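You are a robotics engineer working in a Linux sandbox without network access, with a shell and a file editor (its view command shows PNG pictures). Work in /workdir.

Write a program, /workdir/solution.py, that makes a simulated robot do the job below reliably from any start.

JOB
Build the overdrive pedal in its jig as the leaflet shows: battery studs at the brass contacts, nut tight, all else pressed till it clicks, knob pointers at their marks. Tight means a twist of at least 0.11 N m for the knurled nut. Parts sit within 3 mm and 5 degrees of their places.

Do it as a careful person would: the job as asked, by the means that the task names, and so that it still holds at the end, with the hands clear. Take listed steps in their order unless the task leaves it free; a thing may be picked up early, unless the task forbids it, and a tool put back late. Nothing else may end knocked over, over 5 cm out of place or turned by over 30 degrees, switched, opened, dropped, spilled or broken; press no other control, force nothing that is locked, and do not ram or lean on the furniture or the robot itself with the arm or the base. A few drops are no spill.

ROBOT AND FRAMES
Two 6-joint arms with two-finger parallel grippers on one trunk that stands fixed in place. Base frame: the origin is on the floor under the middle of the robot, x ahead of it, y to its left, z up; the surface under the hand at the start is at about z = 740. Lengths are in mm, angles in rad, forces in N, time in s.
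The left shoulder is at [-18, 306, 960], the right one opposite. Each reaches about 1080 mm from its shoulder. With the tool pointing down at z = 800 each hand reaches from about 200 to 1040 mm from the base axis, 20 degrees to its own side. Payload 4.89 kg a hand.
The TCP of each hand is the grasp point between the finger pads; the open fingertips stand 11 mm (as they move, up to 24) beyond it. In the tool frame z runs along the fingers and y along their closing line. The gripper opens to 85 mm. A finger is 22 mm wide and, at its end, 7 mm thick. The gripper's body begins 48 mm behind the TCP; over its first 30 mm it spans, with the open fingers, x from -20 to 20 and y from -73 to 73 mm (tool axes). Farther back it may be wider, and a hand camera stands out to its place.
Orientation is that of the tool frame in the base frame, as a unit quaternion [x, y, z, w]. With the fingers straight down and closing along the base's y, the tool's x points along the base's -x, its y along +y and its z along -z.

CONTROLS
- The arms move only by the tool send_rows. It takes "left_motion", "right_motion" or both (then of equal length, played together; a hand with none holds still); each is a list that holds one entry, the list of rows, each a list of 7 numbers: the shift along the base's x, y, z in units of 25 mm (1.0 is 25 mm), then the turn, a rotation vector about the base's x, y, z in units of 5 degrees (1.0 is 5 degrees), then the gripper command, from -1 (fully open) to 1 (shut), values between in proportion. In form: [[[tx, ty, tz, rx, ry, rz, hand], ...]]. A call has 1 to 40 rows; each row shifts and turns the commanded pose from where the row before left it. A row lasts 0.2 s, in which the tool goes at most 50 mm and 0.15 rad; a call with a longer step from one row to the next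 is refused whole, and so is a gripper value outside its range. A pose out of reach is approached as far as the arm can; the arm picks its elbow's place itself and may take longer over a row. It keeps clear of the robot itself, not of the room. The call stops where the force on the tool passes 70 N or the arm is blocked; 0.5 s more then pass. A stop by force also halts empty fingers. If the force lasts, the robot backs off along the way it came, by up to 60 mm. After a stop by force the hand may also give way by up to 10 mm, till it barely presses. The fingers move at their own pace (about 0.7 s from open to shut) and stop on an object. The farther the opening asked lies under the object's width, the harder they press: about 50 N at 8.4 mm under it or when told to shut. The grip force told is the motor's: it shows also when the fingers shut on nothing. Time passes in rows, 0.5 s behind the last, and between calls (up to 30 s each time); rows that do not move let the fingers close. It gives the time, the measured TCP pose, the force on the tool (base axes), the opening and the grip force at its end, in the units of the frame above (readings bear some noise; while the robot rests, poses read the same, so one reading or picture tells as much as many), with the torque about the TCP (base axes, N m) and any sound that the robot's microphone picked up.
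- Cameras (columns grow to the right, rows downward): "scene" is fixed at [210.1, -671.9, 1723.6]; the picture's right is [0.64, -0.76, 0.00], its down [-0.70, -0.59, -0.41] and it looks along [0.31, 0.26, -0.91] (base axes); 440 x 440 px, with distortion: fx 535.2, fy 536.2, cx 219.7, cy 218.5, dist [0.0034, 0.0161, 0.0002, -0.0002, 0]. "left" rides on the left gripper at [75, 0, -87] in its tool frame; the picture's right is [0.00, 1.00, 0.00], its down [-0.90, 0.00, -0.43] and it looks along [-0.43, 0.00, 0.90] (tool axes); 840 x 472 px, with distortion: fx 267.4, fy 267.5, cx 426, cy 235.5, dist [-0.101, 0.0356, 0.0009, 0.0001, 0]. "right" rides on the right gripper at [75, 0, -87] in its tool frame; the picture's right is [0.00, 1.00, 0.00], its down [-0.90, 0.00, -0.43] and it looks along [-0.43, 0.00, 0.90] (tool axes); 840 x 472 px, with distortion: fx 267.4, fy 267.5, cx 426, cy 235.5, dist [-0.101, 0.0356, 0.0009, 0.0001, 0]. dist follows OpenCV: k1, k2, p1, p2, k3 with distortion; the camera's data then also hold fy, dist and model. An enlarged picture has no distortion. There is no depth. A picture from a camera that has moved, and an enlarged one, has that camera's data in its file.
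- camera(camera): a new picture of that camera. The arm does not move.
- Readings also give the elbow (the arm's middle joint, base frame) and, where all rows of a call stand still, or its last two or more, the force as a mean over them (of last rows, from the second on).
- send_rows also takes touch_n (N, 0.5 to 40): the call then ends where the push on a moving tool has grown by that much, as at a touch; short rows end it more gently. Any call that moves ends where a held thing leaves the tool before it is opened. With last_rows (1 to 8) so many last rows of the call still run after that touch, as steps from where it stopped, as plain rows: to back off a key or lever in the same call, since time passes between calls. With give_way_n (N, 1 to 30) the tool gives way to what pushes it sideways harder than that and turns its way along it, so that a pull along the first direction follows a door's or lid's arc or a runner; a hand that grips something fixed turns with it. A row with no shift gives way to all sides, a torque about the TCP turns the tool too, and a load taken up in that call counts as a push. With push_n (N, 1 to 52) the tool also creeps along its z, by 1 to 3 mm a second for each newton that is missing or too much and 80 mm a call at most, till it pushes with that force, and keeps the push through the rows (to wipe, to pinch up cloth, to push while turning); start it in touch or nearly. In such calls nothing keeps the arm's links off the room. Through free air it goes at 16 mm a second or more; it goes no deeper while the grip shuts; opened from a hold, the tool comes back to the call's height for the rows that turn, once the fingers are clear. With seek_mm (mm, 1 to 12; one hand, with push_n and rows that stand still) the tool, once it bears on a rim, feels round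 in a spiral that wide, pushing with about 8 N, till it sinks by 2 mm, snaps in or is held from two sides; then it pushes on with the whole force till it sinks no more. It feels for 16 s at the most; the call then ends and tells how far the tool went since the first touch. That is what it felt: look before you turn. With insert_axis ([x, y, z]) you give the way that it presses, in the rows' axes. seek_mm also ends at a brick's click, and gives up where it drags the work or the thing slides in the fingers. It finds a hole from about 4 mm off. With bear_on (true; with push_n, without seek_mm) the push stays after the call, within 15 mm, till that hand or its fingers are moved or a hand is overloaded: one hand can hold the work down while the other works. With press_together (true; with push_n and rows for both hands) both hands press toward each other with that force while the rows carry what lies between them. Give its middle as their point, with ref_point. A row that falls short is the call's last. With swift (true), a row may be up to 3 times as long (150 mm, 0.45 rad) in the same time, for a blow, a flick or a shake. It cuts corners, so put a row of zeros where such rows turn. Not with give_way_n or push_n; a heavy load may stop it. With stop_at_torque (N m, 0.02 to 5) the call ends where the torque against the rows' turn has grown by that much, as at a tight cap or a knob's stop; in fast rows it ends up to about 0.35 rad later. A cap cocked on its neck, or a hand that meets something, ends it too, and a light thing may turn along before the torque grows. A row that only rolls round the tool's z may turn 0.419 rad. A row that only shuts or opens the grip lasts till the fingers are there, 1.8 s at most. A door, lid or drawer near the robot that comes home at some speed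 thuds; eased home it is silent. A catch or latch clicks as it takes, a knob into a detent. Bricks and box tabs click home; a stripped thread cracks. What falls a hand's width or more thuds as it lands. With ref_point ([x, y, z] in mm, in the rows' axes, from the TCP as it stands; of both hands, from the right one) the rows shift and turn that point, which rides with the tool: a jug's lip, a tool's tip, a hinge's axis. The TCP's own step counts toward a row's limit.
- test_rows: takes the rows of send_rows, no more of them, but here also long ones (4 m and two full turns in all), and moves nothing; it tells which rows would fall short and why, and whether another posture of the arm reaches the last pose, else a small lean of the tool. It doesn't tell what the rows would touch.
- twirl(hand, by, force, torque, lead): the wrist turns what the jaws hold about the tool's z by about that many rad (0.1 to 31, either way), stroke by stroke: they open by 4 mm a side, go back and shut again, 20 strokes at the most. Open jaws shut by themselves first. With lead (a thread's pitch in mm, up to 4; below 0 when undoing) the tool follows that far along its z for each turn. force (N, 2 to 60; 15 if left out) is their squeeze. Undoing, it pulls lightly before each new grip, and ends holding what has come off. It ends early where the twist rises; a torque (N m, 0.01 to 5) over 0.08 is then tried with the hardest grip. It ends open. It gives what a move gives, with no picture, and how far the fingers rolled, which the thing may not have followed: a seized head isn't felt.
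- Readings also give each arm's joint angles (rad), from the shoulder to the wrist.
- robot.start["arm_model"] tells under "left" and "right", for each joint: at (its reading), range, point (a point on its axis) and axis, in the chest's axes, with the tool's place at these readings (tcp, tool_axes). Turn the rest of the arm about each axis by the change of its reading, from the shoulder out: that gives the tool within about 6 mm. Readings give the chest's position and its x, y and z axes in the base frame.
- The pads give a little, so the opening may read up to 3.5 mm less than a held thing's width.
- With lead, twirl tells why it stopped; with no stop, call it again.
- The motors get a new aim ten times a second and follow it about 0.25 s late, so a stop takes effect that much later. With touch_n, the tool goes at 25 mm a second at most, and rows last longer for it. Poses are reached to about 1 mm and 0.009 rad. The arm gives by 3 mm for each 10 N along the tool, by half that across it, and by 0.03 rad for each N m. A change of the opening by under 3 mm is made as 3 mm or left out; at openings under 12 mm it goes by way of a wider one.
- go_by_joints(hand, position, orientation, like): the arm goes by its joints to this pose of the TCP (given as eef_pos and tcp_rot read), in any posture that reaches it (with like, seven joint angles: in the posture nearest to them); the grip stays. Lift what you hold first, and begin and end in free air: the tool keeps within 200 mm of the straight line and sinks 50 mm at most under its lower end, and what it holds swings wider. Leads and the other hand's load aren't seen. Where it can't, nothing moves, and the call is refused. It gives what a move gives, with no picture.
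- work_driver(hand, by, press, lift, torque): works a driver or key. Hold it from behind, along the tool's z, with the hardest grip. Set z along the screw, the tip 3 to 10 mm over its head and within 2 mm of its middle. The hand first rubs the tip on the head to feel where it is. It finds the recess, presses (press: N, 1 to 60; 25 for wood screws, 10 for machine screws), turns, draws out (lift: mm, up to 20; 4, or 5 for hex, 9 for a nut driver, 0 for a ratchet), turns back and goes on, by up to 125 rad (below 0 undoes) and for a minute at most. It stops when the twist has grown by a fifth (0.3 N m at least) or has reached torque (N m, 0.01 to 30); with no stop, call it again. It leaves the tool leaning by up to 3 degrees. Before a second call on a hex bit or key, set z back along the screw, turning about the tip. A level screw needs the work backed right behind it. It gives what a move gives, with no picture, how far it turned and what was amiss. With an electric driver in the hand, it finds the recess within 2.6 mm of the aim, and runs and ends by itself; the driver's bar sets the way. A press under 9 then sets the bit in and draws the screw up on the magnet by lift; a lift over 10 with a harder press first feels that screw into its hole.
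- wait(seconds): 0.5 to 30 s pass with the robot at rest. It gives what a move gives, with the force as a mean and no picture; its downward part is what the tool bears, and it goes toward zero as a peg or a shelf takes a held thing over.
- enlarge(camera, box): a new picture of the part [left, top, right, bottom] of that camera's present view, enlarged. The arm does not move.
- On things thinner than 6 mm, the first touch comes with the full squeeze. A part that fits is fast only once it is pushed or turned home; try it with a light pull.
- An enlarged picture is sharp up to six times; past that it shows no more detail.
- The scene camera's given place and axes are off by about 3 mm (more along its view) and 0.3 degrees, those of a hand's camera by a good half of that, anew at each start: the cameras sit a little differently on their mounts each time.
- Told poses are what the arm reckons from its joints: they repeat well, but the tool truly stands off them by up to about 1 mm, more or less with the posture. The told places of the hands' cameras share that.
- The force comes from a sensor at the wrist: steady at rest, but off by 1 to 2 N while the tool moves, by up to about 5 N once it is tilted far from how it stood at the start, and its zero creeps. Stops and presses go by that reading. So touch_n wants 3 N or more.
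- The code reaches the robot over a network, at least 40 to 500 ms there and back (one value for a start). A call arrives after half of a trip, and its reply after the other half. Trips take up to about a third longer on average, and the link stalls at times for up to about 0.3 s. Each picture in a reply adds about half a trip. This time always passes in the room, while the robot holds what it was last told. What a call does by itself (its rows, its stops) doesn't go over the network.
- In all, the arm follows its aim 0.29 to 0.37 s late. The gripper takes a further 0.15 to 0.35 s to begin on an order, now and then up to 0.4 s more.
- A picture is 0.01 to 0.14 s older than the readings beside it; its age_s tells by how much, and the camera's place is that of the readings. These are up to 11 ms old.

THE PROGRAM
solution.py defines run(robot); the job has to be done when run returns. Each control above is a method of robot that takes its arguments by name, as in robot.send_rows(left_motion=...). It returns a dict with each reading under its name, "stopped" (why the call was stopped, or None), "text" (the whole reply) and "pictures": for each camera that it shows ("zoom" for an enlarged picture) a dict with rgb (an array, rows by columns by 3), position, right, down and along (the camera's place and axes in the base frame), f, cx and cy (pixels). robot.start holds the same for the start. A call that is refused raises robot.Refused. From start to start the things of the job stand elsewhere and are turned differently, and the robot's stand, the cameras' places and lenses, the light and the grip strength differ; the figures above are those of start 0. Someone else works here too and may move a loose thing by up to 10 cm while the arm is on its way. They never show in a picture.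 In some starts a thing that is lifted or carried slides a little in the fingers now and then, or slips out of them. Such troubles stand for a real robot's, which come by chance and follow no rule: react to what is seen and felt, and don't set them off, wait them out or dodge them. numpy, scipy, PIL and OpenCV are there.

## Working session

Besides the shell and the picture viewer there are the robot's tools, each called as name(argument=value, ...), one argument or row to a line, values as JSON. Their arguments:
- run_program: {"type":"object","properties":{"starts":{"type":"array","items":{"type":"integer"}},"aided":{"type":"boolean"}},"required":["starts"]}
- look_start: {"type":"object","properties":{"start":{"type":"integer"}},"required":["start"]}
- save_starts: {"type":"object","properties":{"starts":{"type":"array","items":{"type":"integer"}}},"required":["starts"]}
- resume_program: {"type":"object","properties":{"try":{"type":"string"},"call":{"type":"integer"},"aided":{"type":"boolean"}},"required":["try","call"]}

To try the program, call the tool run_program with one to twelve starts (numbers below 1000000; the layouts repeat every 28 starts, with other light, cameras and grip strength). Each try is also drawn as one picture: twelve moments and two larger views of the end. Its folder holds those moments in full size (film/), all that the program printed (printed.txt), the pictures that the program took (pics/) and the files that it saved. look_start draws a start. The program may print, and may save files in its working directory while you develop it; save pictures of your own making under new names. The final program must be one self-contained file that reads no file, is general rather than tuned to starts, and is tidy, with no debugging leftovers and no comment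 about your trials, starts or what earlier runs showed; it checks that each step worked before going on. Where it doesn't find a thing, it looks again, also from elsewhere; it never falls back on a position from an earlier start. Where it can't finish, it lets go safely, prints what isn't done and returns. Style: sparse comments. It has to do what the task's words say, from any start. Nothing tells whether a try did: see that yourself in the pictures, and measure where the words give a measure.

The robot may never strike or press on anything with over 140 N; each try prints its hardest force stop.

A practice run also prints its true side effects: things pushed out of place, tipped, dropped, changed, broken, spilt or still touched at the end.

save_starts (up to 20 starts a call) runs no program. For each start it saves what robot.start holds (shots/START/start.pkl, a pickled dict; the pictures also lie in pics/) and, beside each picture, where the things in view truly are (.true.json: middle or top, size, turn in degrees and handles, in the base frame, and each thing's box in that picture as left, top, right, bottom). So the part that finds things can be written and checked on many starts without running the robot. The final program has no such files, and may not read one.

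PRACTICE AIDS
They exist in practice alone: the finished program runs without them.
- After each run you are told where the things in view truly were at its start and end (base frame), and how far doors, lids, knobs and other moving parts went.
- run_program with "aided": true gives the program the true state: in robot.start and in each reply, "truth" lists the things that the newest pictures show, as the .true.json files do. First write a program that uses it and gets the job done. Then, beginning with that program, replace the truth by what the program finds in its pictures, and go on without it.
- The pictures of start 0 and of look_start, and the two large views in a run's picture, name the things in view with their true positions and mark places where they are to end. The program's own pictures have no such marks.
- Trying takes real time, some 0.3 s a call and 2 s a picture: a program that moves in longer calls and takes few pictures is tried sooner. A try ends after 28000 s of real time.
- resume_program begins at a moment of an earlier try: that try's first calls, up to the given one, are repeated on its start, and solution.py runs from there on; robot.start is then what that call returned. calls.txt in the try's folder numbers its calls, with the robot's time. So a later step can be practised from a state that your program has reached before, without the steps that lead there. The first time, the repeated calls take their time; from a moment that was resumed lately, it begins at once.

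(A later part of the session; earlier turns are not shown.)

```bash
cd /workdir && ls && wc -l src/*.py
```

```text
__pycache__
build.py
dev
lib0.py
log.txt
mont.py
pics
py
runs
shots
solution.py
src
start0
tmp
    98 src/a_geom.py
   160 src/b_shape.py
   107 src/b_sparts.py
   209 src/c_fit.py
    85 src/c_match.py
    82 src/c_parts.py
   139 src/c_plan.py
   211 src/d_arm.py
   115 src/e_bench.py
   237 src/f_find.py
   154 src/g_grasp.py
   463 src/h_build.py
  2060 total
```

```bash
cd /workdir && cat src/h_build.py
```

```text
# ---------------------------------------------------------------- handling

class Handler(Planner):
    """Takes, carries and sets down parts. held is the pose of the part in the hand, in the tool's frame."""

    def __init__(self, robot):
        super().__init__(robot)
        self.part = self.grasp = self.held = None

    def hold(self, held, sag=0.0):
        self.held, self.load = held, None
        if held is not None:
            self.load = apply(held, self.part.shape.points[::3])
            self.load[::2] += Z * sag

    def holding(self):
        return self.held is not None and -4 < self.arm.width - self.grasp.width < 2.5

    def rise(self, height):
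        arm = self.arm
        goal = shifted(arm.aim, upward(arm.aim) * height)
        stopped = arm.move(goal, step=5, touch_n=12)['stopped']
        if stopped and self.held is None and np.linalg.norm(arm.force) < 5:
            stopped = arm.move(goal, step=5, touch_n=12)['stopped']
        if stopped:
            raise Trouble(f'lifting ended early: {stopped}')

    def grip(self, part, grasp):
        """Comes down on a part, after a last look at it, and shuts the fingers."""
        arm = grasp.arm
        self.take_up(arm)
        self.travel(shifted(grasp.pick, upward(grasp.pick) * 45), grasp.opening)
        views, others = [arm.view(part.centre, part.radius + 8)], self.surroundings(part)
        prior = part.pose, (1.5, 1.5, 0.1, 0.003, 0.003, 0.005), np.eye(3)
        T = fit(part.shape, part.pose, views, (2, 1.2, 0.8), others, prior)
        if support(part.shape, T, views, others) < 0.35:
            raise Trouble('it is no longer where it was seen')
        goal = shifted(grasp.pick, apply(T, part.shape.centre) - part.centre)
        arm.move(shifted(goal, upward(goal) * 35), goal, step=5, touch_n=7)
        if np.linalg.norm((arm.tool - goal)[:3, 3]) > 2.5:
            raise Trouble('the fingers met something')
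        arm.trim(goal, 0.7)
        arm.set_width(0)
        astray = inv(arm.tool) @ goal
        self.part, self.grasp = part, grasp
        self.hold(shifted(astray, -Y * astray[1, 3]) @ inv(grasp.tool))
        if not self.holding():
            part.doubt = 8.0
            raise Trouble('the grasp missed')

    def pick(self, part, grasp):
        self.grip(part, grasp)
        part.pose = None
        self.rise(20)

    def let_go(self, width):
        """Opens where the part stands and lifts the hand clear of it."""
        arm = self.arm
        if np.linalg.norm(arm.force) > 4:
            arm.push(2)
        arm.set_width(width)
        self.hold(None)
        self.rise(45)

    def put_down(self, P, sag=0.0):
        """Sets the held part down by touch; it may hang lower than is known by sag."""
        arm, part = self.arm, self.part
        goal = P @ inv(self.held)
        self.hold(self.held, sag)
        self.travel(shifted(goal, Z * (16 + sag)))
        arm.move(shifted(goal, -Z * 2.5), step=2, touch_n=4)
        P = arm.tool @ self.held
        part.pose = turn(rotvec(swing(P[:3, :3] @ part.rest(P), Z)), apply(P, part.shape.centre)) @ P
        part.doubt = 7.0 if arm.tool[2, 3] < goal[2, 3] + 6 else FALL
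        self.let_go(self.grasp.width + 8.5)

    def relocate(self, part):
        """Sets a part down in the open, nearer to upright; tells whether a way to do so was found."""
        plans = [self.to_mat(part, arm) for arm in self.arms]
        _, grasp, P = max(plans, key=lambda plan: plan[0] + 3 * (plan[1] is not None and plan[1].arm is self.arm))
        if grasp is not None:
            self.pick(part, grasp)
            self.put_down(P)
        return grasp is not None

    def topple(self, part):
        """Tips a part that stands on its long edge back onto its base, with the fingers shut."""
        way = unit(part.pose[:3, 2] * (-1, -1, 0))
        points = apply(part.pose, part.shape.points)
        top = points[points[:, 2] > points[:, 2].max() - 8]
        tip = top.mean(0) + way * (((top - top.mean(0)) @ way).min() - 16) - Z * 4
        poses = [pose(tip + Z * fingertip(0), hand_axes(heading(way) + side * np.pi / 2)) for side in (1, -1)]
        T = max(poses, key=lambda T: self.clearance(self.arm, T, 0))
        self.travel(shifted(T, Z * 60), 0)
        self.travel(T)
        part.pose, part.doubt = shifted(part.pose, way * 35), FALL
        self.arm.move(shifted(T, way * 55), step=3, touch_n=5)
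        self.rise(60)

    def check_hold(self):
        """Takes the held part's pose anew; tells whether it is still as it was grasped."""
        arm, shape = self.arm, self.part.shape
        views = [arm.view(apply(arm.tool @ self.held, shape.centre), self.part.radius + 10)]
        tool = views[0].tool
        P, axes, spin = tool @ self.held, tool[:3, :3], 0.1 if self.part.round else 0.02
        kept = fit(shape, P, views, (2, 1.2, 0.7), prior=(P, (1, 0.4, 0.03, 0.001, 0.001, spin), axes))
        starts = [tool @ turn(Y * a, Z * 15) @ shifted(self.held, X * x) for a in (-0.15, 0, 0.15) for x in (-4, 0, 4)]
        slid = max((fit(shape, T, views, (4, 2.5, 1.5, 0.8), prior=(T, (4, 0.4, 3, 0.002, 0.2, spin), axes)) for T in starts),
                   key=lambda T: support(shape, T, views))
        scores = [support(shape, T, views) for T in (kept, slid)]
        firm = scores[1] < 1.25 * scores[0] + 0.03
        self.hold(inv(tool) @ (kept if firm else slid))
        return firm and scores[0] > 0.2 and np.linalg.norm(apply(kept, shape.centre) - apply(P, shape.centre)) < 2.5

    def free_hand(self):
        """Frees the hand after a mishap; what it still carries goes back on the mat."""
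        arm, part = self.arm, self.part
        if self.held is not None and part.pose is None:
            arm.set_width(0)
            if arm.width > 1.5:
                if np.linalg.norm(arm.force) > 4:
                    arm.move(arm.tool)
                self.rise(part.lead_in + 10)
                up = (self.grasp.pick @ inv(self.grasp.tool))[2, :3]
                P = self.landing(part, self.grasp, Z if up[2] > 0.5 else up, self.free_spots(part, arm))
                if P is None:
                    raise Trouble('there is no room to set it down')
                return self.put_down(P, 0.6 * part.radius)
            part.pose, part.doubt = self.fallen(part, arm.tool @ self.held), FALL
        if self.held is None:
            self.rise(30)
        else:
            self.let_go(max(self.grasp.release, arm.width + 4.5))

    def withdraw(self):
        """Leaves the hands empty and clear of the work."""
        arm = self.arm
        if self.held is not None:
            if arm.width > 1.5 and self.part.pose is None:
                arm.move(shifted(arm.aim, -Z * 150), step=4, touch_n=4)
            self.let_go(self.grasp.width + 8)
        if arm is not None:
            arm.move(shifted(arm.aim, Z * 60), step=5, touch_n=12)


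# ---------------------------------------------------------------- building

LEAD, TIGHT, WRIST_END = 1.5, 0.165, 2.9


class Builder(Handler):
    """Takes each part to its seat and makes it fast there."""

    def __init__(self, robot):
        super().__init__(robot)
        self.loosened = 0

    def home(self, part):
        """Tells whether a part is fast, going by the clicks and pops heard; other pops are counted as loosened."""
        while self.sounds:
            clicked = self.sounds.pop(0) != 'pop'
            if part.press and part.fast != clicked:
                part.fast = clicked
            elif not clicked:
                self.loosened += 1
        return part.fast

    def sight_plate(self, others):
        """Takes the plate's pose anew from where the hand stands."""
        view = self.arm.view(self.plate[:3, 3] + Z * self.built.centre[2], 75)
        prior = self.plate, (1, 1, 0.15, 0.002, 0.002, 0.005), np.eye(3)
        T = fit(self.built, self.plate, [view], (2, 1.2, 0.7), others, prior)
        if support(self.built, T, [view], others) < 0.25:
            raise Trouble('the plate is not where it was')
        self.plate = T

    def height(self, P, part):
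        return (inv(self.plate @ part.seat) @ P)[2, 3]

    def line_up(self, part, seat):
        """Brings the held part to just above its seat, going by fresh pictures; gives the tool's pose at the seat."""
        arm = self.arm
        hover = shifted(self.plate @ seat @ inv(self.held), Z * (CROSSING - seat[2, 3] + 1))
        self.travel(hover @ pose(Y * 65 * (part.radius > 40)))
        if not self.check_hold() and self.setbacks < 4:
            raise Trouble('it has slipped in the fingers')
        self.sight_plate([(part.shape, arm.tool @ self.held)])
        goal = self.plate @ seat @ inv(self.held)
        self.travel(shifted(goal, Z * (part.lead_in + 3)))
        arm.trim(shifted(goal, Z * (part.lead_in + 3)), 0.7)
        return goal

    def lower(self, part, seat):
        """Brings the held part down till it bears on its seat, feeling round for it if it meets a rim."""
        arm = self.arm

        def down():
            if not self.holding():
                raise Trouble('it has left the fingers')
            return self.home(part) or self.height(arm.tool @ self.held, part) < part.catch + 2

        for _ in range(2):
            goal = self.line_up(part, seat)
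            for seeking in (False, True):
                if seeking:
                    arm.send([arm.aim] * 3, push_n=10, seek_mm=2.5)
                    goal = pose((*arm.aim[:2, 3], goal[2, 3]), goal[:3, :3])
                arm.move(shifted(goal, -Z * 1.5), step=2.5, touch_n=6)
                if down() or (arm.push(8) and down()):
                    return
            arm.push(1)
            self.rise(part.lead_in)
        raise Trouble('it does not go down to its seat')

    def push_home(self, part, most):
        """Pushes harder and harder till the part clicks."""
        for force in (10, 20, 31, 42, 52):
            if force <= most and not self.home(part):
                self.arm.push(force)

    def bring(self, part, grasp, seat):
        self.pick(part, grasp)
        try:
            self.lower(part, seat)
            self.push_home(part, part.shove)
            part.pose = self.plate @ seat
        finally:
            if self.home(part):
                part.pose = self.plate @ seat
        part.doubt, part.tries = 0.0, 0
        if part.name == 'nut':
            part.pose = shifted(part.pose, Z * part.catch)
            self.screw(part)
        self.let_go(grasp.release)

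    def press(self, part):
        """Presses a part that lies in its place home with the fingertips."""
        arm, (point, width) = self.arm, part.press
        part.pose = self.plate @ part.seat
        far, spot = heading(self.plate[:3, 1]), apply(part.pose, point)
        poses = [pose(spot + Z * fingertip(width), hand_axes(far + a * np.pi / 2)) for a in range(4)]
        poses = [T for T in poses if self.gaps(apply(shifted(T, Z * 1.5), finger_points(width))).min() > 0.3
                 and arm.kin.reaches(T) and arm.kin.reaches(shifted(T, Z * 48))]
        if poses:
            goal = min(poses, key=lambda T: abs(arm.kin.inverse(T)[5] - arm.kin.inverse(arm.aim)[5]))
            self.travel(shifted(goal, Z * 48), width)
            arm.trim(shifted(goal, Z * 48), 0.7)
            arm.move(shifted(goal, -Z * 2), step=4, touch_n=6)
            if arm.tool[2, 3] - goal[2, 3] < part.catch + 2.5:
                self.push_home(part, 52)
                if not self.home(part):
                    arm.move(shifted(arm.aim, -Z * 3.5), step=1.2)
            arm.push(2)
            self.rise(48)

    def press_again(self, part):
        """Presses a part that has clicked before; tells whether it clicked anew."""
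        part.fast = False
        try:
            self.press(part)
            return self.home(part)
        finally:
            part.fast = True

    def twist(self):
        readings = []
        for _ in range(3):
            self.arm.call('wait', seconds=0.5)
            readings.append(self.arm.twist)
        return np.mean(readings)

    def regrip(self, axis, tip):
        """Lets the nut go, rolls the wrist back and takes it again; gives the torque reading of the free hand."""
        arm = self.arm
        arm.push(1, 2)
        arm.set_width(self.grasp.width + 8)
        arm.roll(-WRIST_END - arm.wrist)
        goal = pose((*axis, tip + fingertip(self.grasp.width)), hand_axes(heading(-arm.tool[:3, 0])))
        arm.move(goal)
        arm.trim(goal, 0.7)
        zero = self.twist()
        arm.set_width(0)
        if not self.holding():
            raise Trouble('the nut is not between the fingers')
        return zero

    def screw(self, part):
        """Turns the held nut down stroke by stroke, slowly at the last, till it is tight."""
        arm = self.arm
        arm.push(6)
        axis, floor = arm.tool[:2, 3], (self.plate @ part.seat)[2, 3]
        to_go, zero = min(self.height(part.pose, part), part.catch) / LEAD * 2 * np.pi, None
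        while to_go > -5 * np.pi:
            if zero is None or arm.wrist > WRIST_END - 0.1:
                zero = self.regrip(axis, floor + part.tip + max(to_go, 0) * LEAD / (2 * np.pi))
            before, free = arm.wrist, WRIST_END - arm.wrist
            if to_go > 4.5:
                reply = arm.roll(min(free, to_go - 4), push_n=6, stop_at_torque=0.12)
            else:
                reply = arm.roll(min(free, 2), 0.1, push_n=6, stop_at_torque=0.08)
            to_go -= max(arm.wrist - before, 0.1)
            if reply['stopped'] or arm.twist - zero > 0.1:
                if arm.wrist > WRIST_END - 0.5:
                    zero = self.regrip(axis, floor + part.tip + max(to_go, 0) * LEAD / (2 * np.pi))
                for nudges in range(14):
                    twist = self.twist() - zero
                    if twist > TIGHT:
                        part.fast = True
                        return
                    if twist < 0.04 and nudges > 2:
                        break
                    arm.roll(0.035, push_n=6)
        raise Trouble('the nut does not get tight')

    def grip_seated(self, part, turns):
        """Grips a part on its seat with room for the first of the given clockwise turns that has any; gives that turn."""
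        for by in turns:
            plan = self.to_seat(part, self.arm, inv(self.plate) @ part.pose @ turn(-Z * by))
            if plan:
                self.grip(part, plan[0])
                return by
        raise Trouble('there is no room to grip it')

    def sits(self, part, spare=0.0):
        """Looks whether a part sits in its place, or at most spare above it. A knob may point anywhere."""
        self.sight_plate([(part.shape, self.plate @ part.seat)])
        T = S = self.plate @ part.seat
        views, others = [self.arm.view(apply(S, part.shape.centre), part.radius + 8)], [(self.built, self.plate)]
        spread = 0.2, 0.2, 3, 0.004, 0.004, 0.1
        if part.knob:
            T = fit(part.body, T, views, (3, 2, 1.2), others, (T, spread, np.eye(3)))
            T = max((T @ turn(Z * a * DEG) for a in range(0, 360, 6)), key=lambda U: evidence(part.shape, U, views, 0.5, others))
        T = fit(part.shape, T, views, (1.5, 1, 0.7) if part.knob else (3, 2, 1.2, 0.7), others, (T, spread, np.eye(3)))
        part.pose, off = T if part.knob else S, inv(S) @ T
        return (support(part.shape, T, views, others) > 0.3 and np.linalg.norm(off[:3, 3]) < 2.8 + spare
                and (part.round or np.linalg.norm(rotvec(off)) < 5 * DEG))

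    def point(self, part):
        """Turns a knob till its pointer is at the mark."""
        for _ in range(9):
            error = heading((inv(self.plate @ part.seat) @ part.pose)[:3, 0])
            if abs(error) < 2.8 * DEG:
                return
            by = self.grip_seated(part, [np.clip(error, -most, most) for most in (0.7, 0.45, 0.2)])
            self.arm.roll(by, 0.07, stop_at_torque=0.3)
            self.let_go(self.grasp.release)
            if not self.sits(part, 1.5):
                break
        raise Trouble('its pointer is not at the mark')

    def finish(self, part):
        """Sees to it that a part that lies on its seat is fast, and checks it."""
        part.tries += 1
        if part.name == 'nut' and not part.fast:
            self.grip_seated(part, [0])
            self.screw(part)
            self.let_go(self.grasp.release)
        if part.press and not self.home(part):
            if not self.sits(part, part.catch):
                raise Trouble('it does not lie on its seat')
            self.press(part)
            if not self.home(part):
                raise Trouble('it did not click')
        if not self.sits(part, 1.5 if part.press else 0):
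            part.fast &= part.name != 'nut'
            if not part.fast or part.knob or part.tries < 3:
                raise Trouble('it does not sit in its place')
        if part.knob:
            self.point(part)
        self.mark(part, True)

    def on_seat(self, part):
        """Tells whether a part that is not yet fast lies on its seat, and is to be left there."""
        off = inv(self.plate @ part.seat) @ part.pose
        turned = 0 if part.round else np.arccos(min(abs(off[0, 0]) if part.name == 'chip' else off[0, 0], 1))
        threaded = part.name == 'nut' and off[2, 3] < part.catch - 1
        return (np.hypot(*off[:2, 3]) < 2.5 and off[2, 3] < part.catch + 2.5 and max(angle(off[:3, 2], Z), turned) < 6 * DEG
                and (part.tries < 2 or threaded))

    def advance(self, part):
        """One step toward having a part fitted."""
        if not self.home(part):
            self.inspect(part)
        if part.fast or self.on_seat(part):
            self.overlook()
            return self.finish(part)
        for arm in sorted(self.arms, key=lambda arm: arm is not self.arm):
            plan = self.to_seat(part, arm)
            if plan:
                self.bring(part, *plan)
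                return self.finish(part)
        if self.relocate(part):
            return
        if part.radius > 40 and abs(part.pose[2, 0]) > 0.85:
            return self.topple(part)
        near = min(self.loose(part), key=lambda p: np.linalg.norm(p.centre - part.centre) - p.radius, default=None)
        if near is not None:
            self.inspect(near)
        if near is None or not self.relocate(near):
            raise Trouble('no way to grasp it was found')

    def install(self, part):
        self.setbacks = 0
        for _ in range(14):
            try:
                if self.held is not None:
                    self.free_hand()
                self.advance(part)
            except Lost as lost:
                raise Trouble(f'the {lost} was not found')
            except Trouble as trouble:
                print(f'{part.name}: {trouble}')
                self.setbacks += 1
                try:
                    self.free_hand()
                    self.refit_jig()
                except Trouble as further:
                    print(f'{part.name}: {further}')
            if part.fitted:
                return
        raise Trouble(f'the {part.name} could not be fitted')

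    def mend(self):
        """After a pop, presses the fitted parts again till as many have clicked."""
        for part in reversed(self.parts):
            if self.loosened and part.fitted and part.press:
                self.loosened -= self.press_again(part)
        if self.loosened:
            print('a pop was heard, but no fitted part clicked again')
            self.loosened = 0

    def recheck(self):
        """Looks at all the knobs till none needs turning, as work on one may turn another."""
        for _ in range(3):
            self.overlook()
            standing = self.arm.aim
            for part in self.parts:
                if part.knob:
                    self.mark(part, False)
                    self.install(part)
            if self.arm.aim is standing:
                return

    def build(self, start):
        self.look_round(start)
        for part in self.parts:
            self.install(part)
            self.mend()
        self.recheck()


def run(robot):
    builder = Builder(robot)
    try:
        builder.build(robot.start)
    except Trouble as trouble:
        print(f'stopping: {trouble}')
    try:
        builder.withdraw()
    except Trouble as trouble:
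        print(f'withdrawing: {trouble}')
    missing = [part.name for part in builder.parts if not part.fitted]
    print('not done: ' + ', '.join(missing) if missing else 'the pedal is built')
```

```bash
cd /workdir && cat src/a_geom.py src/b_shape.py src/b_sparts.py
```

```text
"""Builds the overdrive pedal: finds each part with the hand cameras, sets it upright if need be, and fits it."""
import copy
import itertools
import re

import cv2
import numpy as np
from scipy import ndimage
from scipy.spatial.transform import Rotation

X, Y, Z = np.eye(3)
DEG = np.pi / 180


class Trouble(Exception):
    """A step did not work out."""


class Lost(Trouble):
    """The named part is nowhere to be seen."""


# ---------------------------------------------------------------- poses (4 x 4 matrices)

def unit(v):
    return np.asarray(v, float) / (np.linalg.norm(v) + 1e-12)


def pose(position=(0, 0, 0), rotation=None):
    T = np.eye(4)
    T[:3, 3] = position
    if rotation is not None:
        T[:3, :3] = rotation
    return T


def rot(vector):
    return cv2.Rodrigues(np.asarray(vector, float))[0]


def rotvec(R):
    return Rotation.from_matrix(R[:3, :3]).as_rotvec()


def turn(vector, about=(0, 0, 0)):
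    R = rot(vector)
    return pose(about - R @ about, R)


def flat(x, y, z, yaw=0.0):
    return pose((x, y, z), rot(Z * yaw))


def inv(T):
    return pose(-T[:3, :3].T @ T[:3, 3], T[:3, :3].T)


def apply(T, points):
    return np.asarray(points, float) @ T[:3, :3].T + T[:3, 3]


def shifted(T, by):
    return pose(T[:3, 3] + by, T[:3, :3])


def angle(a, b):
    return float(np.arccos(np.clip(unit(a) @ unit(b), -1, 1)))


def angle_about(axis, a, b):
    return float(np.arctan2(axis @ np.cross(a, b), a @ b - (a @ axis) * (b @ axis)))


def swing(a, b):
    """The smallest rotation that takes direction a to direction b."""
    axis = np.cross(a, b)
    if np.linalg.norm(axis) < 1e-9:
        axis = np.cross(a, X if abs(unit(a)[0]) < 0.9 else Y)
    return rot(unit(axis) * angle(a, b))


def wrap(a):
    return (a + np.pi) % (2 * np.pi) - np.pi


def heading(v):
    return float(np.arctan2(v[1], v[0]))


def level(a):
    return np.array([np.cos(a), np.sin(a), 0.0])


def hand_axes(yaw, lean=0.0):
    """Fingers down, the camera looking toward yaw; a positive lean lowers the camera's side."""
    return rot(Z * yaw) @ rot(-Y * lean) @ np.diag([-1.0, 1.0, -1.0])


# ---------------------------------------------------------------- shapes

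class Shape:
    """Boxes and upright cylinders that hide what is behind them, and the edges that pictures show."""

    def __init__(self, step=2.0):
        self.step, self.face = step, np.zeros(3)
        self.boxes, self.rounds, self.flanks = np.zeros((0, 2, 3)), np.zeros((0, 5)), []
        self.points, self.tangents, self.faces = np.zeros((3, 0, 3))

    def _add(self, points, tangents, faces=None):
        self.points = np.vstack([self.points, points])
        self.tangents = np.vstack([self.tangents, np.broadcast_to(tangents, points.shape)])
        self.faces = np.vstack([self.faces, np.broadcast_to(self.face if faces is None else faces, points.shape)])
        return self

    def on(self, face):
        """What is added next is drawn on a face that looks this way, and is not seen at a grazing angle."""
        self.face = np.array(face, float)
        return self

    def _along(self, length, least):
        count = max(least, int(length / self.step + 0.513))
        return (np.arange(count)[:, None] + 0.5) / count

    def line(self, a, b):
        a, b = np.array(a, float), np.array(b, float)
        return self._add(a + (b - a) * self._along(np.linalg.norm(b - a), 1), unit(b - a))

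    def outline(self, corners, z):
        for a, b in zip(corners, corners[1:] + corners[:1]):
            self.line((*a, z), (*b, z))
        return self

    def rectangle(self, xs, ys, z):
        return self.outline([(xs[0], ys[0]), (xs[1], ys[0]), (xs[1], ys[1]), (xs[0], ys[1])], z)

    def circle(self, x, y, r, z):
        a = 2 * np.pi * self._along(2 * np.pi * r, 8)
        return self._add(np.hstack([x + r * np.cos(a), y + r * np.sin(a), z + 0 * a]),
                         np.hstack([-np.sin(a), np.cos(a), 0 * a]))

    def block(self, xs, ys, zs):
        self.boxes = np.vstack([self.boxes, np.sort(np.transpose([xs, ys, zs]), axis=0)[None]])
        return self

    def box(self, xs, ys, zs, foot=True):
        for x, y in itertools.product(xs, ys):
            self.line((x, y, zs[0]), (x, y, zs[1]))
        if foot:
            self.rectangle(xs, ys, zs[0])
        return self.rectangle(xs, ys, zs[1]).block(xs, ys, zs)

    def cylinder(self, x, y, r, zs, bevel=0.0, foot=True):
        self.rounds = np.vstack([self.rounds, (x, y, r, zs[0], zs[1] - bevel)])
        self.flanks.append((x, y, r, zs[0] + (zs[1] - bevel - zs[0]) * self._along(zs[1] - bevel - zs[0], 1)))
        if foot:
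            self.circle(x, y, r, zs[0])
        if bevel:
            self.rounds = np.vstack([self.rounds, (x, y, r - bevel, zs[1] - bevel, zs[1])])
            self.circle(x, y, r - bevel, zs[1])
        return self.circle(x, y, r, zs[1] - bevel)

    def include(self, other, at):
        """Adds another shape, shifted but not turned."""
        x, y, z = at
        self.boxes = np.vstack([self.boxes, other.boxes + at])
        self.rounds = np.vstack([self.rounds, other.rounds + (x, y, 0, z, z)])
        self.flanks += [(a + x, b + y, r, heights + z) for a, b, r, heights in other.flanks]
        return self._add(other.points + at, other.tangents, other.faces)

    def edges(self, eye):
        """Edge points and their tangents, with the outlines of the cylinders as seen from eye."""
        shown = self.faces @ unit(eye - self.points[0]) >= 0.25 * self.faces.any(axis=1)
        points = [self.points[shown]]
        for x, y, r, heights in self.flanks:
            dx, dy = eye[0] - x, eye[1] - y
            if np.hypot(dx, dy) > 1.5 * r:
                for side in (-1, 1):
                    a = np.arctan2(dy, dx) + side * np.arccos(r / np.hypot(dx, dy))
                    points.append((x + r * np.cos(a), y + r * np.sin(a), 0) + heights * Z)
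        points = np.vstack(points)
        return points, np.vstack([self.tangents[shown], np.tile(Z, (len(points) - shown.sum(), 1))])

    def hides(self, points, eye, grow=-0.06):
        ray = eye - points
        ray[np.abs(ray) < 1e-6] = 1e-6
        hidden = np.zeros(len(points), bool)
        if len(self.boxes):
            a = (self.boxes[:, None, 0] - grow - points) / ray
            b = (self.boxes[:, None, 1] + grow - points) / ray
            hidden |= (np.maximum(np.minimum(a, b).max(2), 0) < np.minimum(np.maximum(a, b).min(2), 1)).any(0)
        if len(self.rounds):
            x, y, r, low, high = self.rounds.T[:, :, None]
            dx, dy, square = points[:, 0] - x, points[:, 1] - y, ray[:, 0] ** 2 + ray[:, 1] ** 2
            middle = -(dx * ray[:, 0] + dy * ray[:, 1]) / square
            half = np.sqrt(np.maximum(middle ** 2 - (dx * dx + dy * dy - (r + grow) ** 2) / square, 0))
            a, b = (low - grow - points[:, 2]) / ray[:, 2], (high + grow - points[:, 2]) / ray[:, 2]
            enter = np.maximum(np.maximum(middle - half, np.minimum(a, b)), 0)
            hidden |= (enter < np.minimum(np.minimum(middle + half, np.maximum(a, b)), 1)).any(0)
        return hidden

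    @property
    def bounds(self):
        return self.points.min(0), self.points.max(0)

    @property
    def centre(self):
        return sum(self.bounds) / 2

    def distance(self, points):
        """How far each point is from the solids (from their common box, if far); negative inside."""
        low, high = self.bounds
        result = np.linalg.norm(np.maximum(np.maximum(low - points, points - high), 0), axis=1)
        near = result < 15
        points, gaps = points[near], []
        if len(self.boxes):
            out = np.maximum(self.boxes[:, None, 0] - points, points - self.boxes[:, None, 1])
            gaps.append(np.linalg.norm(np.maximum(out, 0), axis=2) + np.minimum(out.max(2), 0))
        if len(self.rounds):
            x, y, r, low, high = self.rounds.T[:, :, None]
            a = np.hypot(points[:, 0] - x, points[:, 1] - y) - r
            b = np.maximum(low - points[:, 2], points[:, 2] - high)
            gaps.append(np.hypot(np.maximum(a, 0), np.maximum(b, 0)) + np.minimum(np.maximum(a, b), 0))
        result[near] = np.vstack(gaps).min(0)
        return result


def fingertip(width):
    """How far the fingertips stand beyond the TCP."""
    return float(np.interp(width, [0, 17, 25, 42, 64, 85], [23.5, 23.8, 23.5, 21.6, 17.5, 11.0]))


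def gripper_shape(width):
    shape, tip, half = Shape(), fingertip(width), width / 2
    for s in (-1, 1):
        shape.block((-11, 11), (s * half, s * (half + 7.5)), (tip - 38, tip))
        shape.block((-8, 8), (s * half, s * (half + 14)), (tip - 38, tip - 14))
        shape.block((-19, 19), (s * half, s * (half + 32)), (-60, tip - 38))
    return shape.block((-38, 38), (-45, 45), (-150, -50))


def finger_points(width):
    points = [(x, s * (width / 2 + part * (7.5 + 0.42 * up)), fingertip(width) - up)
              for s in (-1, 1) for up in (0, 3, 6, 10, 15, 21, 28, 37) for x in (-11, -5.5, 0, 5.5, 11)
              for part in ((0, 0.5, 1) if up == 0 or abs(x) == 11 else (0, 1))]
    return np.array(points)


def hand_balls(width):
    """Balls (x, y, z, radius) that fill the hand behind its fingers, with its camera and plug."""
    side = max(width / 2 + 24, 50)
    links = [(x, s * y, z, 10) for s in (-1, 1) for x in (-9, 9)
             for y, z in ((width / 2 + 15, fingertip(width) - 46), (width / 2 + 22, -40), (side, -56), (side, -72))]
    body = [(0, 0, z, 42) for z in (-92, -112, -132, -152)]
    camera = [(x, y, z, 15) for y in (-8, 8) for x, z in ((80, -92), (66, -98), (84, -106), (50, -112))]
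    plug = [(x, y, -135, 18) for x in (-45, -58) for y in (-10, 10)]
    return np.array(links + body + camera + plug)


# ---------------------------------------------------------------- the kit
# Jig frame: origin on the mat under the base plate's middle, y toward the knobs, x toward the brass contacts.

TABLE = 740.0
MAT_X, MAT_Y, MAT_THICK = (-330, 330), (-145, 105), 11.0
LEAFLET = (210, 96.5, 265)
SHAFTS = {'red': (-15, 46), 'blue': (15, 46), 'yellow': (0, 20)}
SWITCH = (0, -17.5)
BARS = [((-150.3, -110), (y, y + 6.1), (0, 6.3)) for y in (-17.7, 32.4)]
LETTERING = Shape().rectangle((-70, 70), (-140, -125), 0)


def plate_shape():
    s = Shape(3.0).rectangle((-28, 28), (-63, 63), 4.5).block((-28, 28), (-63, 63), (0, 4.5))
    for x, y in itertools.product((-18, 18), (-22, 28)):
        s.cylinder(x, y, 3.5, (4.5, 12)).cylinder(x, y, 1.75, (12, 17.8), foot=False)
    for y in (-50.3, -37.4):
        s.box((23.5, 24.9), (y - 3.9, y + 3.9), (4.5, 15.4))
    s.rectangle((-14.9, 14.9), (-53.7, -33.9), 5.1).box((-14.9, 14.9), (-30, -27.2), (4.5, 8.8))
    return s.box((-24.8, -23.6), (-53.7, -33.9), (4.5, 10)).block((-20, 20), (-60.2, -57.6), (4.5, 8.4))


def jig_shape():
    s = Shape(3.0)
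    for a, b in itertools.product((-1, 1), (-1, 1)):
        corner = [(35, 70), (14, 70), (14, 63.8), (28.8, 63.8), (28.8, 47), (35, 47)]
        s.outline([(a * x, b * y) for x, y in corner], 4.4)
        s.line((a * 35, b * 70, 0), (a * 14, b * 70, 0)).line((a * 35, b * 70, 0), (a * 35, b * 47, 0))
        s.block((a * 14, a * 35), (b * 63.8, b * 70), (0, 4.4)).block((a * 28.8, a * 35), (b * 47, b * 70), (0, 4.4))
    return s


def mat_outline():
    return Shape(8.0).rectangle((-326.8, 326.8), (-143, 101.8), 0)


def mat_shape():
    s = mat_outline().block(MAT_X, MAT_Y, (-MAT_THICK, 0)).include(jig_shape(), (0, 0, 0))
    return s.box(*BARS[0]).box(*BARS[1])


def leaflet_shape():
    s = Shape(10.0)
    corners = [(-210, -LEAFLET[1], 0), (210, -LEAFLET[1], 0), (210, 0, LEAFLET[2]), (-210, 0, LEAFLET[2])]
    for a, b in zip(corners, corners[1:] + corners[:1]):
        s.line(a, b)
    return s


def board_shape():
    s = Shape(2.5).rectangle((-23, 23), (-26.1, 54.8), 2.1).block((-23, 23), (-26.1, 54.8), (0, 2.1))
    for a in (-1, 1):
        s.circle(a * 18, -22, 2.35, 2.1).circle(a * 18, 28, 2.35, 2.1).cylinder(a * 19, 15, 2.45, (2.1, 8.3))
    for x, y in SHAFTS.values():
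        s.cylinder(x, y, 7.8, (2.1, 17.9), 0.9, foot=False).cylinder(x, y, 3.1, (17.9, 34), 1.1, foot=False)
    s.box((-9, 9), (-26.5, -8.5), (2.1, 18)).box((-10.5, 10.5), (-4.7, 7.3), (2.1, 7.2))
    s.cylinder(*SWITCH, 5.85, (18, 30.4), 0.9).cylinder(*SWITCH, 4.25, (30.4, 43.1), 1.1, foot=False)
    return s.on(-Z).rectangle((-23, 23), (-26.1, 54.8), 0)


def chip_body():
    return Shape(1.2).box((-10, 10), (-4.45, 4.45), (0, 9))


def chip_shape():
    s = chip_body()
    for x, y in itertools.product(np.arange(-3, 4) * 2.54, (-4.6, 4.6)):
        s.on(unit(Y * y)).line((x - 0.68, y, 0.9), (x - 0.68, y, 5.2)).line((x + 0.68, y, 0.9), (x + 0.68, y, 5.2))
        s.line((x - 0.68, y, 5.2), (x + 0.68, y, 5.2)).line((x - 0.68, y, 0.9), (x + 0.68, y, 0.9))
    return s


def battery_shape():
    s = Shape(2.0).box((-21.55, 21.55), (-12.5, 12.5), (0.3, 16.05)).line((9.7, -12, 16.5), (9.7, 12, 16.5))
    for a in (-1, 1):
        s.line((9.7, a * 12.7, 1), (9.7, a * 12.7, 16)).line((a * 1.15 - 0.1, -5, 16.5), (a * 4.9 - 0.1, 5.2, 16.5))
    return s


def cover_shape():
    s = Shape(3.0).box((-28, 28), (-63, 63), (0, 28)).circle(*SWITCH, 6.5, 28)
    for x, y in SHAFTS.values():
        s.circle(x, y, 3.7, 28).circle(x, y, 6, 28).circle(x, y, 10.3, 28)
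        s.rectangle((x - 0.85, x + 0.85), (y + 10.3, y + 14.5), 28)
    return s


def nut_shape():
    return Shape(1.2).cylinder(0, 0, 12.5, (0, 9)).circle(0, 0, 6.25, 9).circle(0, 0, 7.3, 0)


def cap_shape():
    return Shape(1.2).cylinder(0, 0, 10.55, (0, 12), 1.2).circle(0, 0, 5.6, 0)


def knob_body():
    return Shape(1.2).cylinder(0, 0, 8.15, (0, 15.9), 0.8).circle(0, 0, 8.15, 11.9).circle(0, 0, 4.3, 0)


def knob_shape():
    s = knob_body()
    s.step = 0.6
    s.rectangle((-1, 1), (0.4, 8.3), 16.25)
    s.step = 3.0
    return s.line((-1, 8.4, 3), (-1, 8.4, 15)).line((1, 8.4, 3), (1, 8.4, 15))
```

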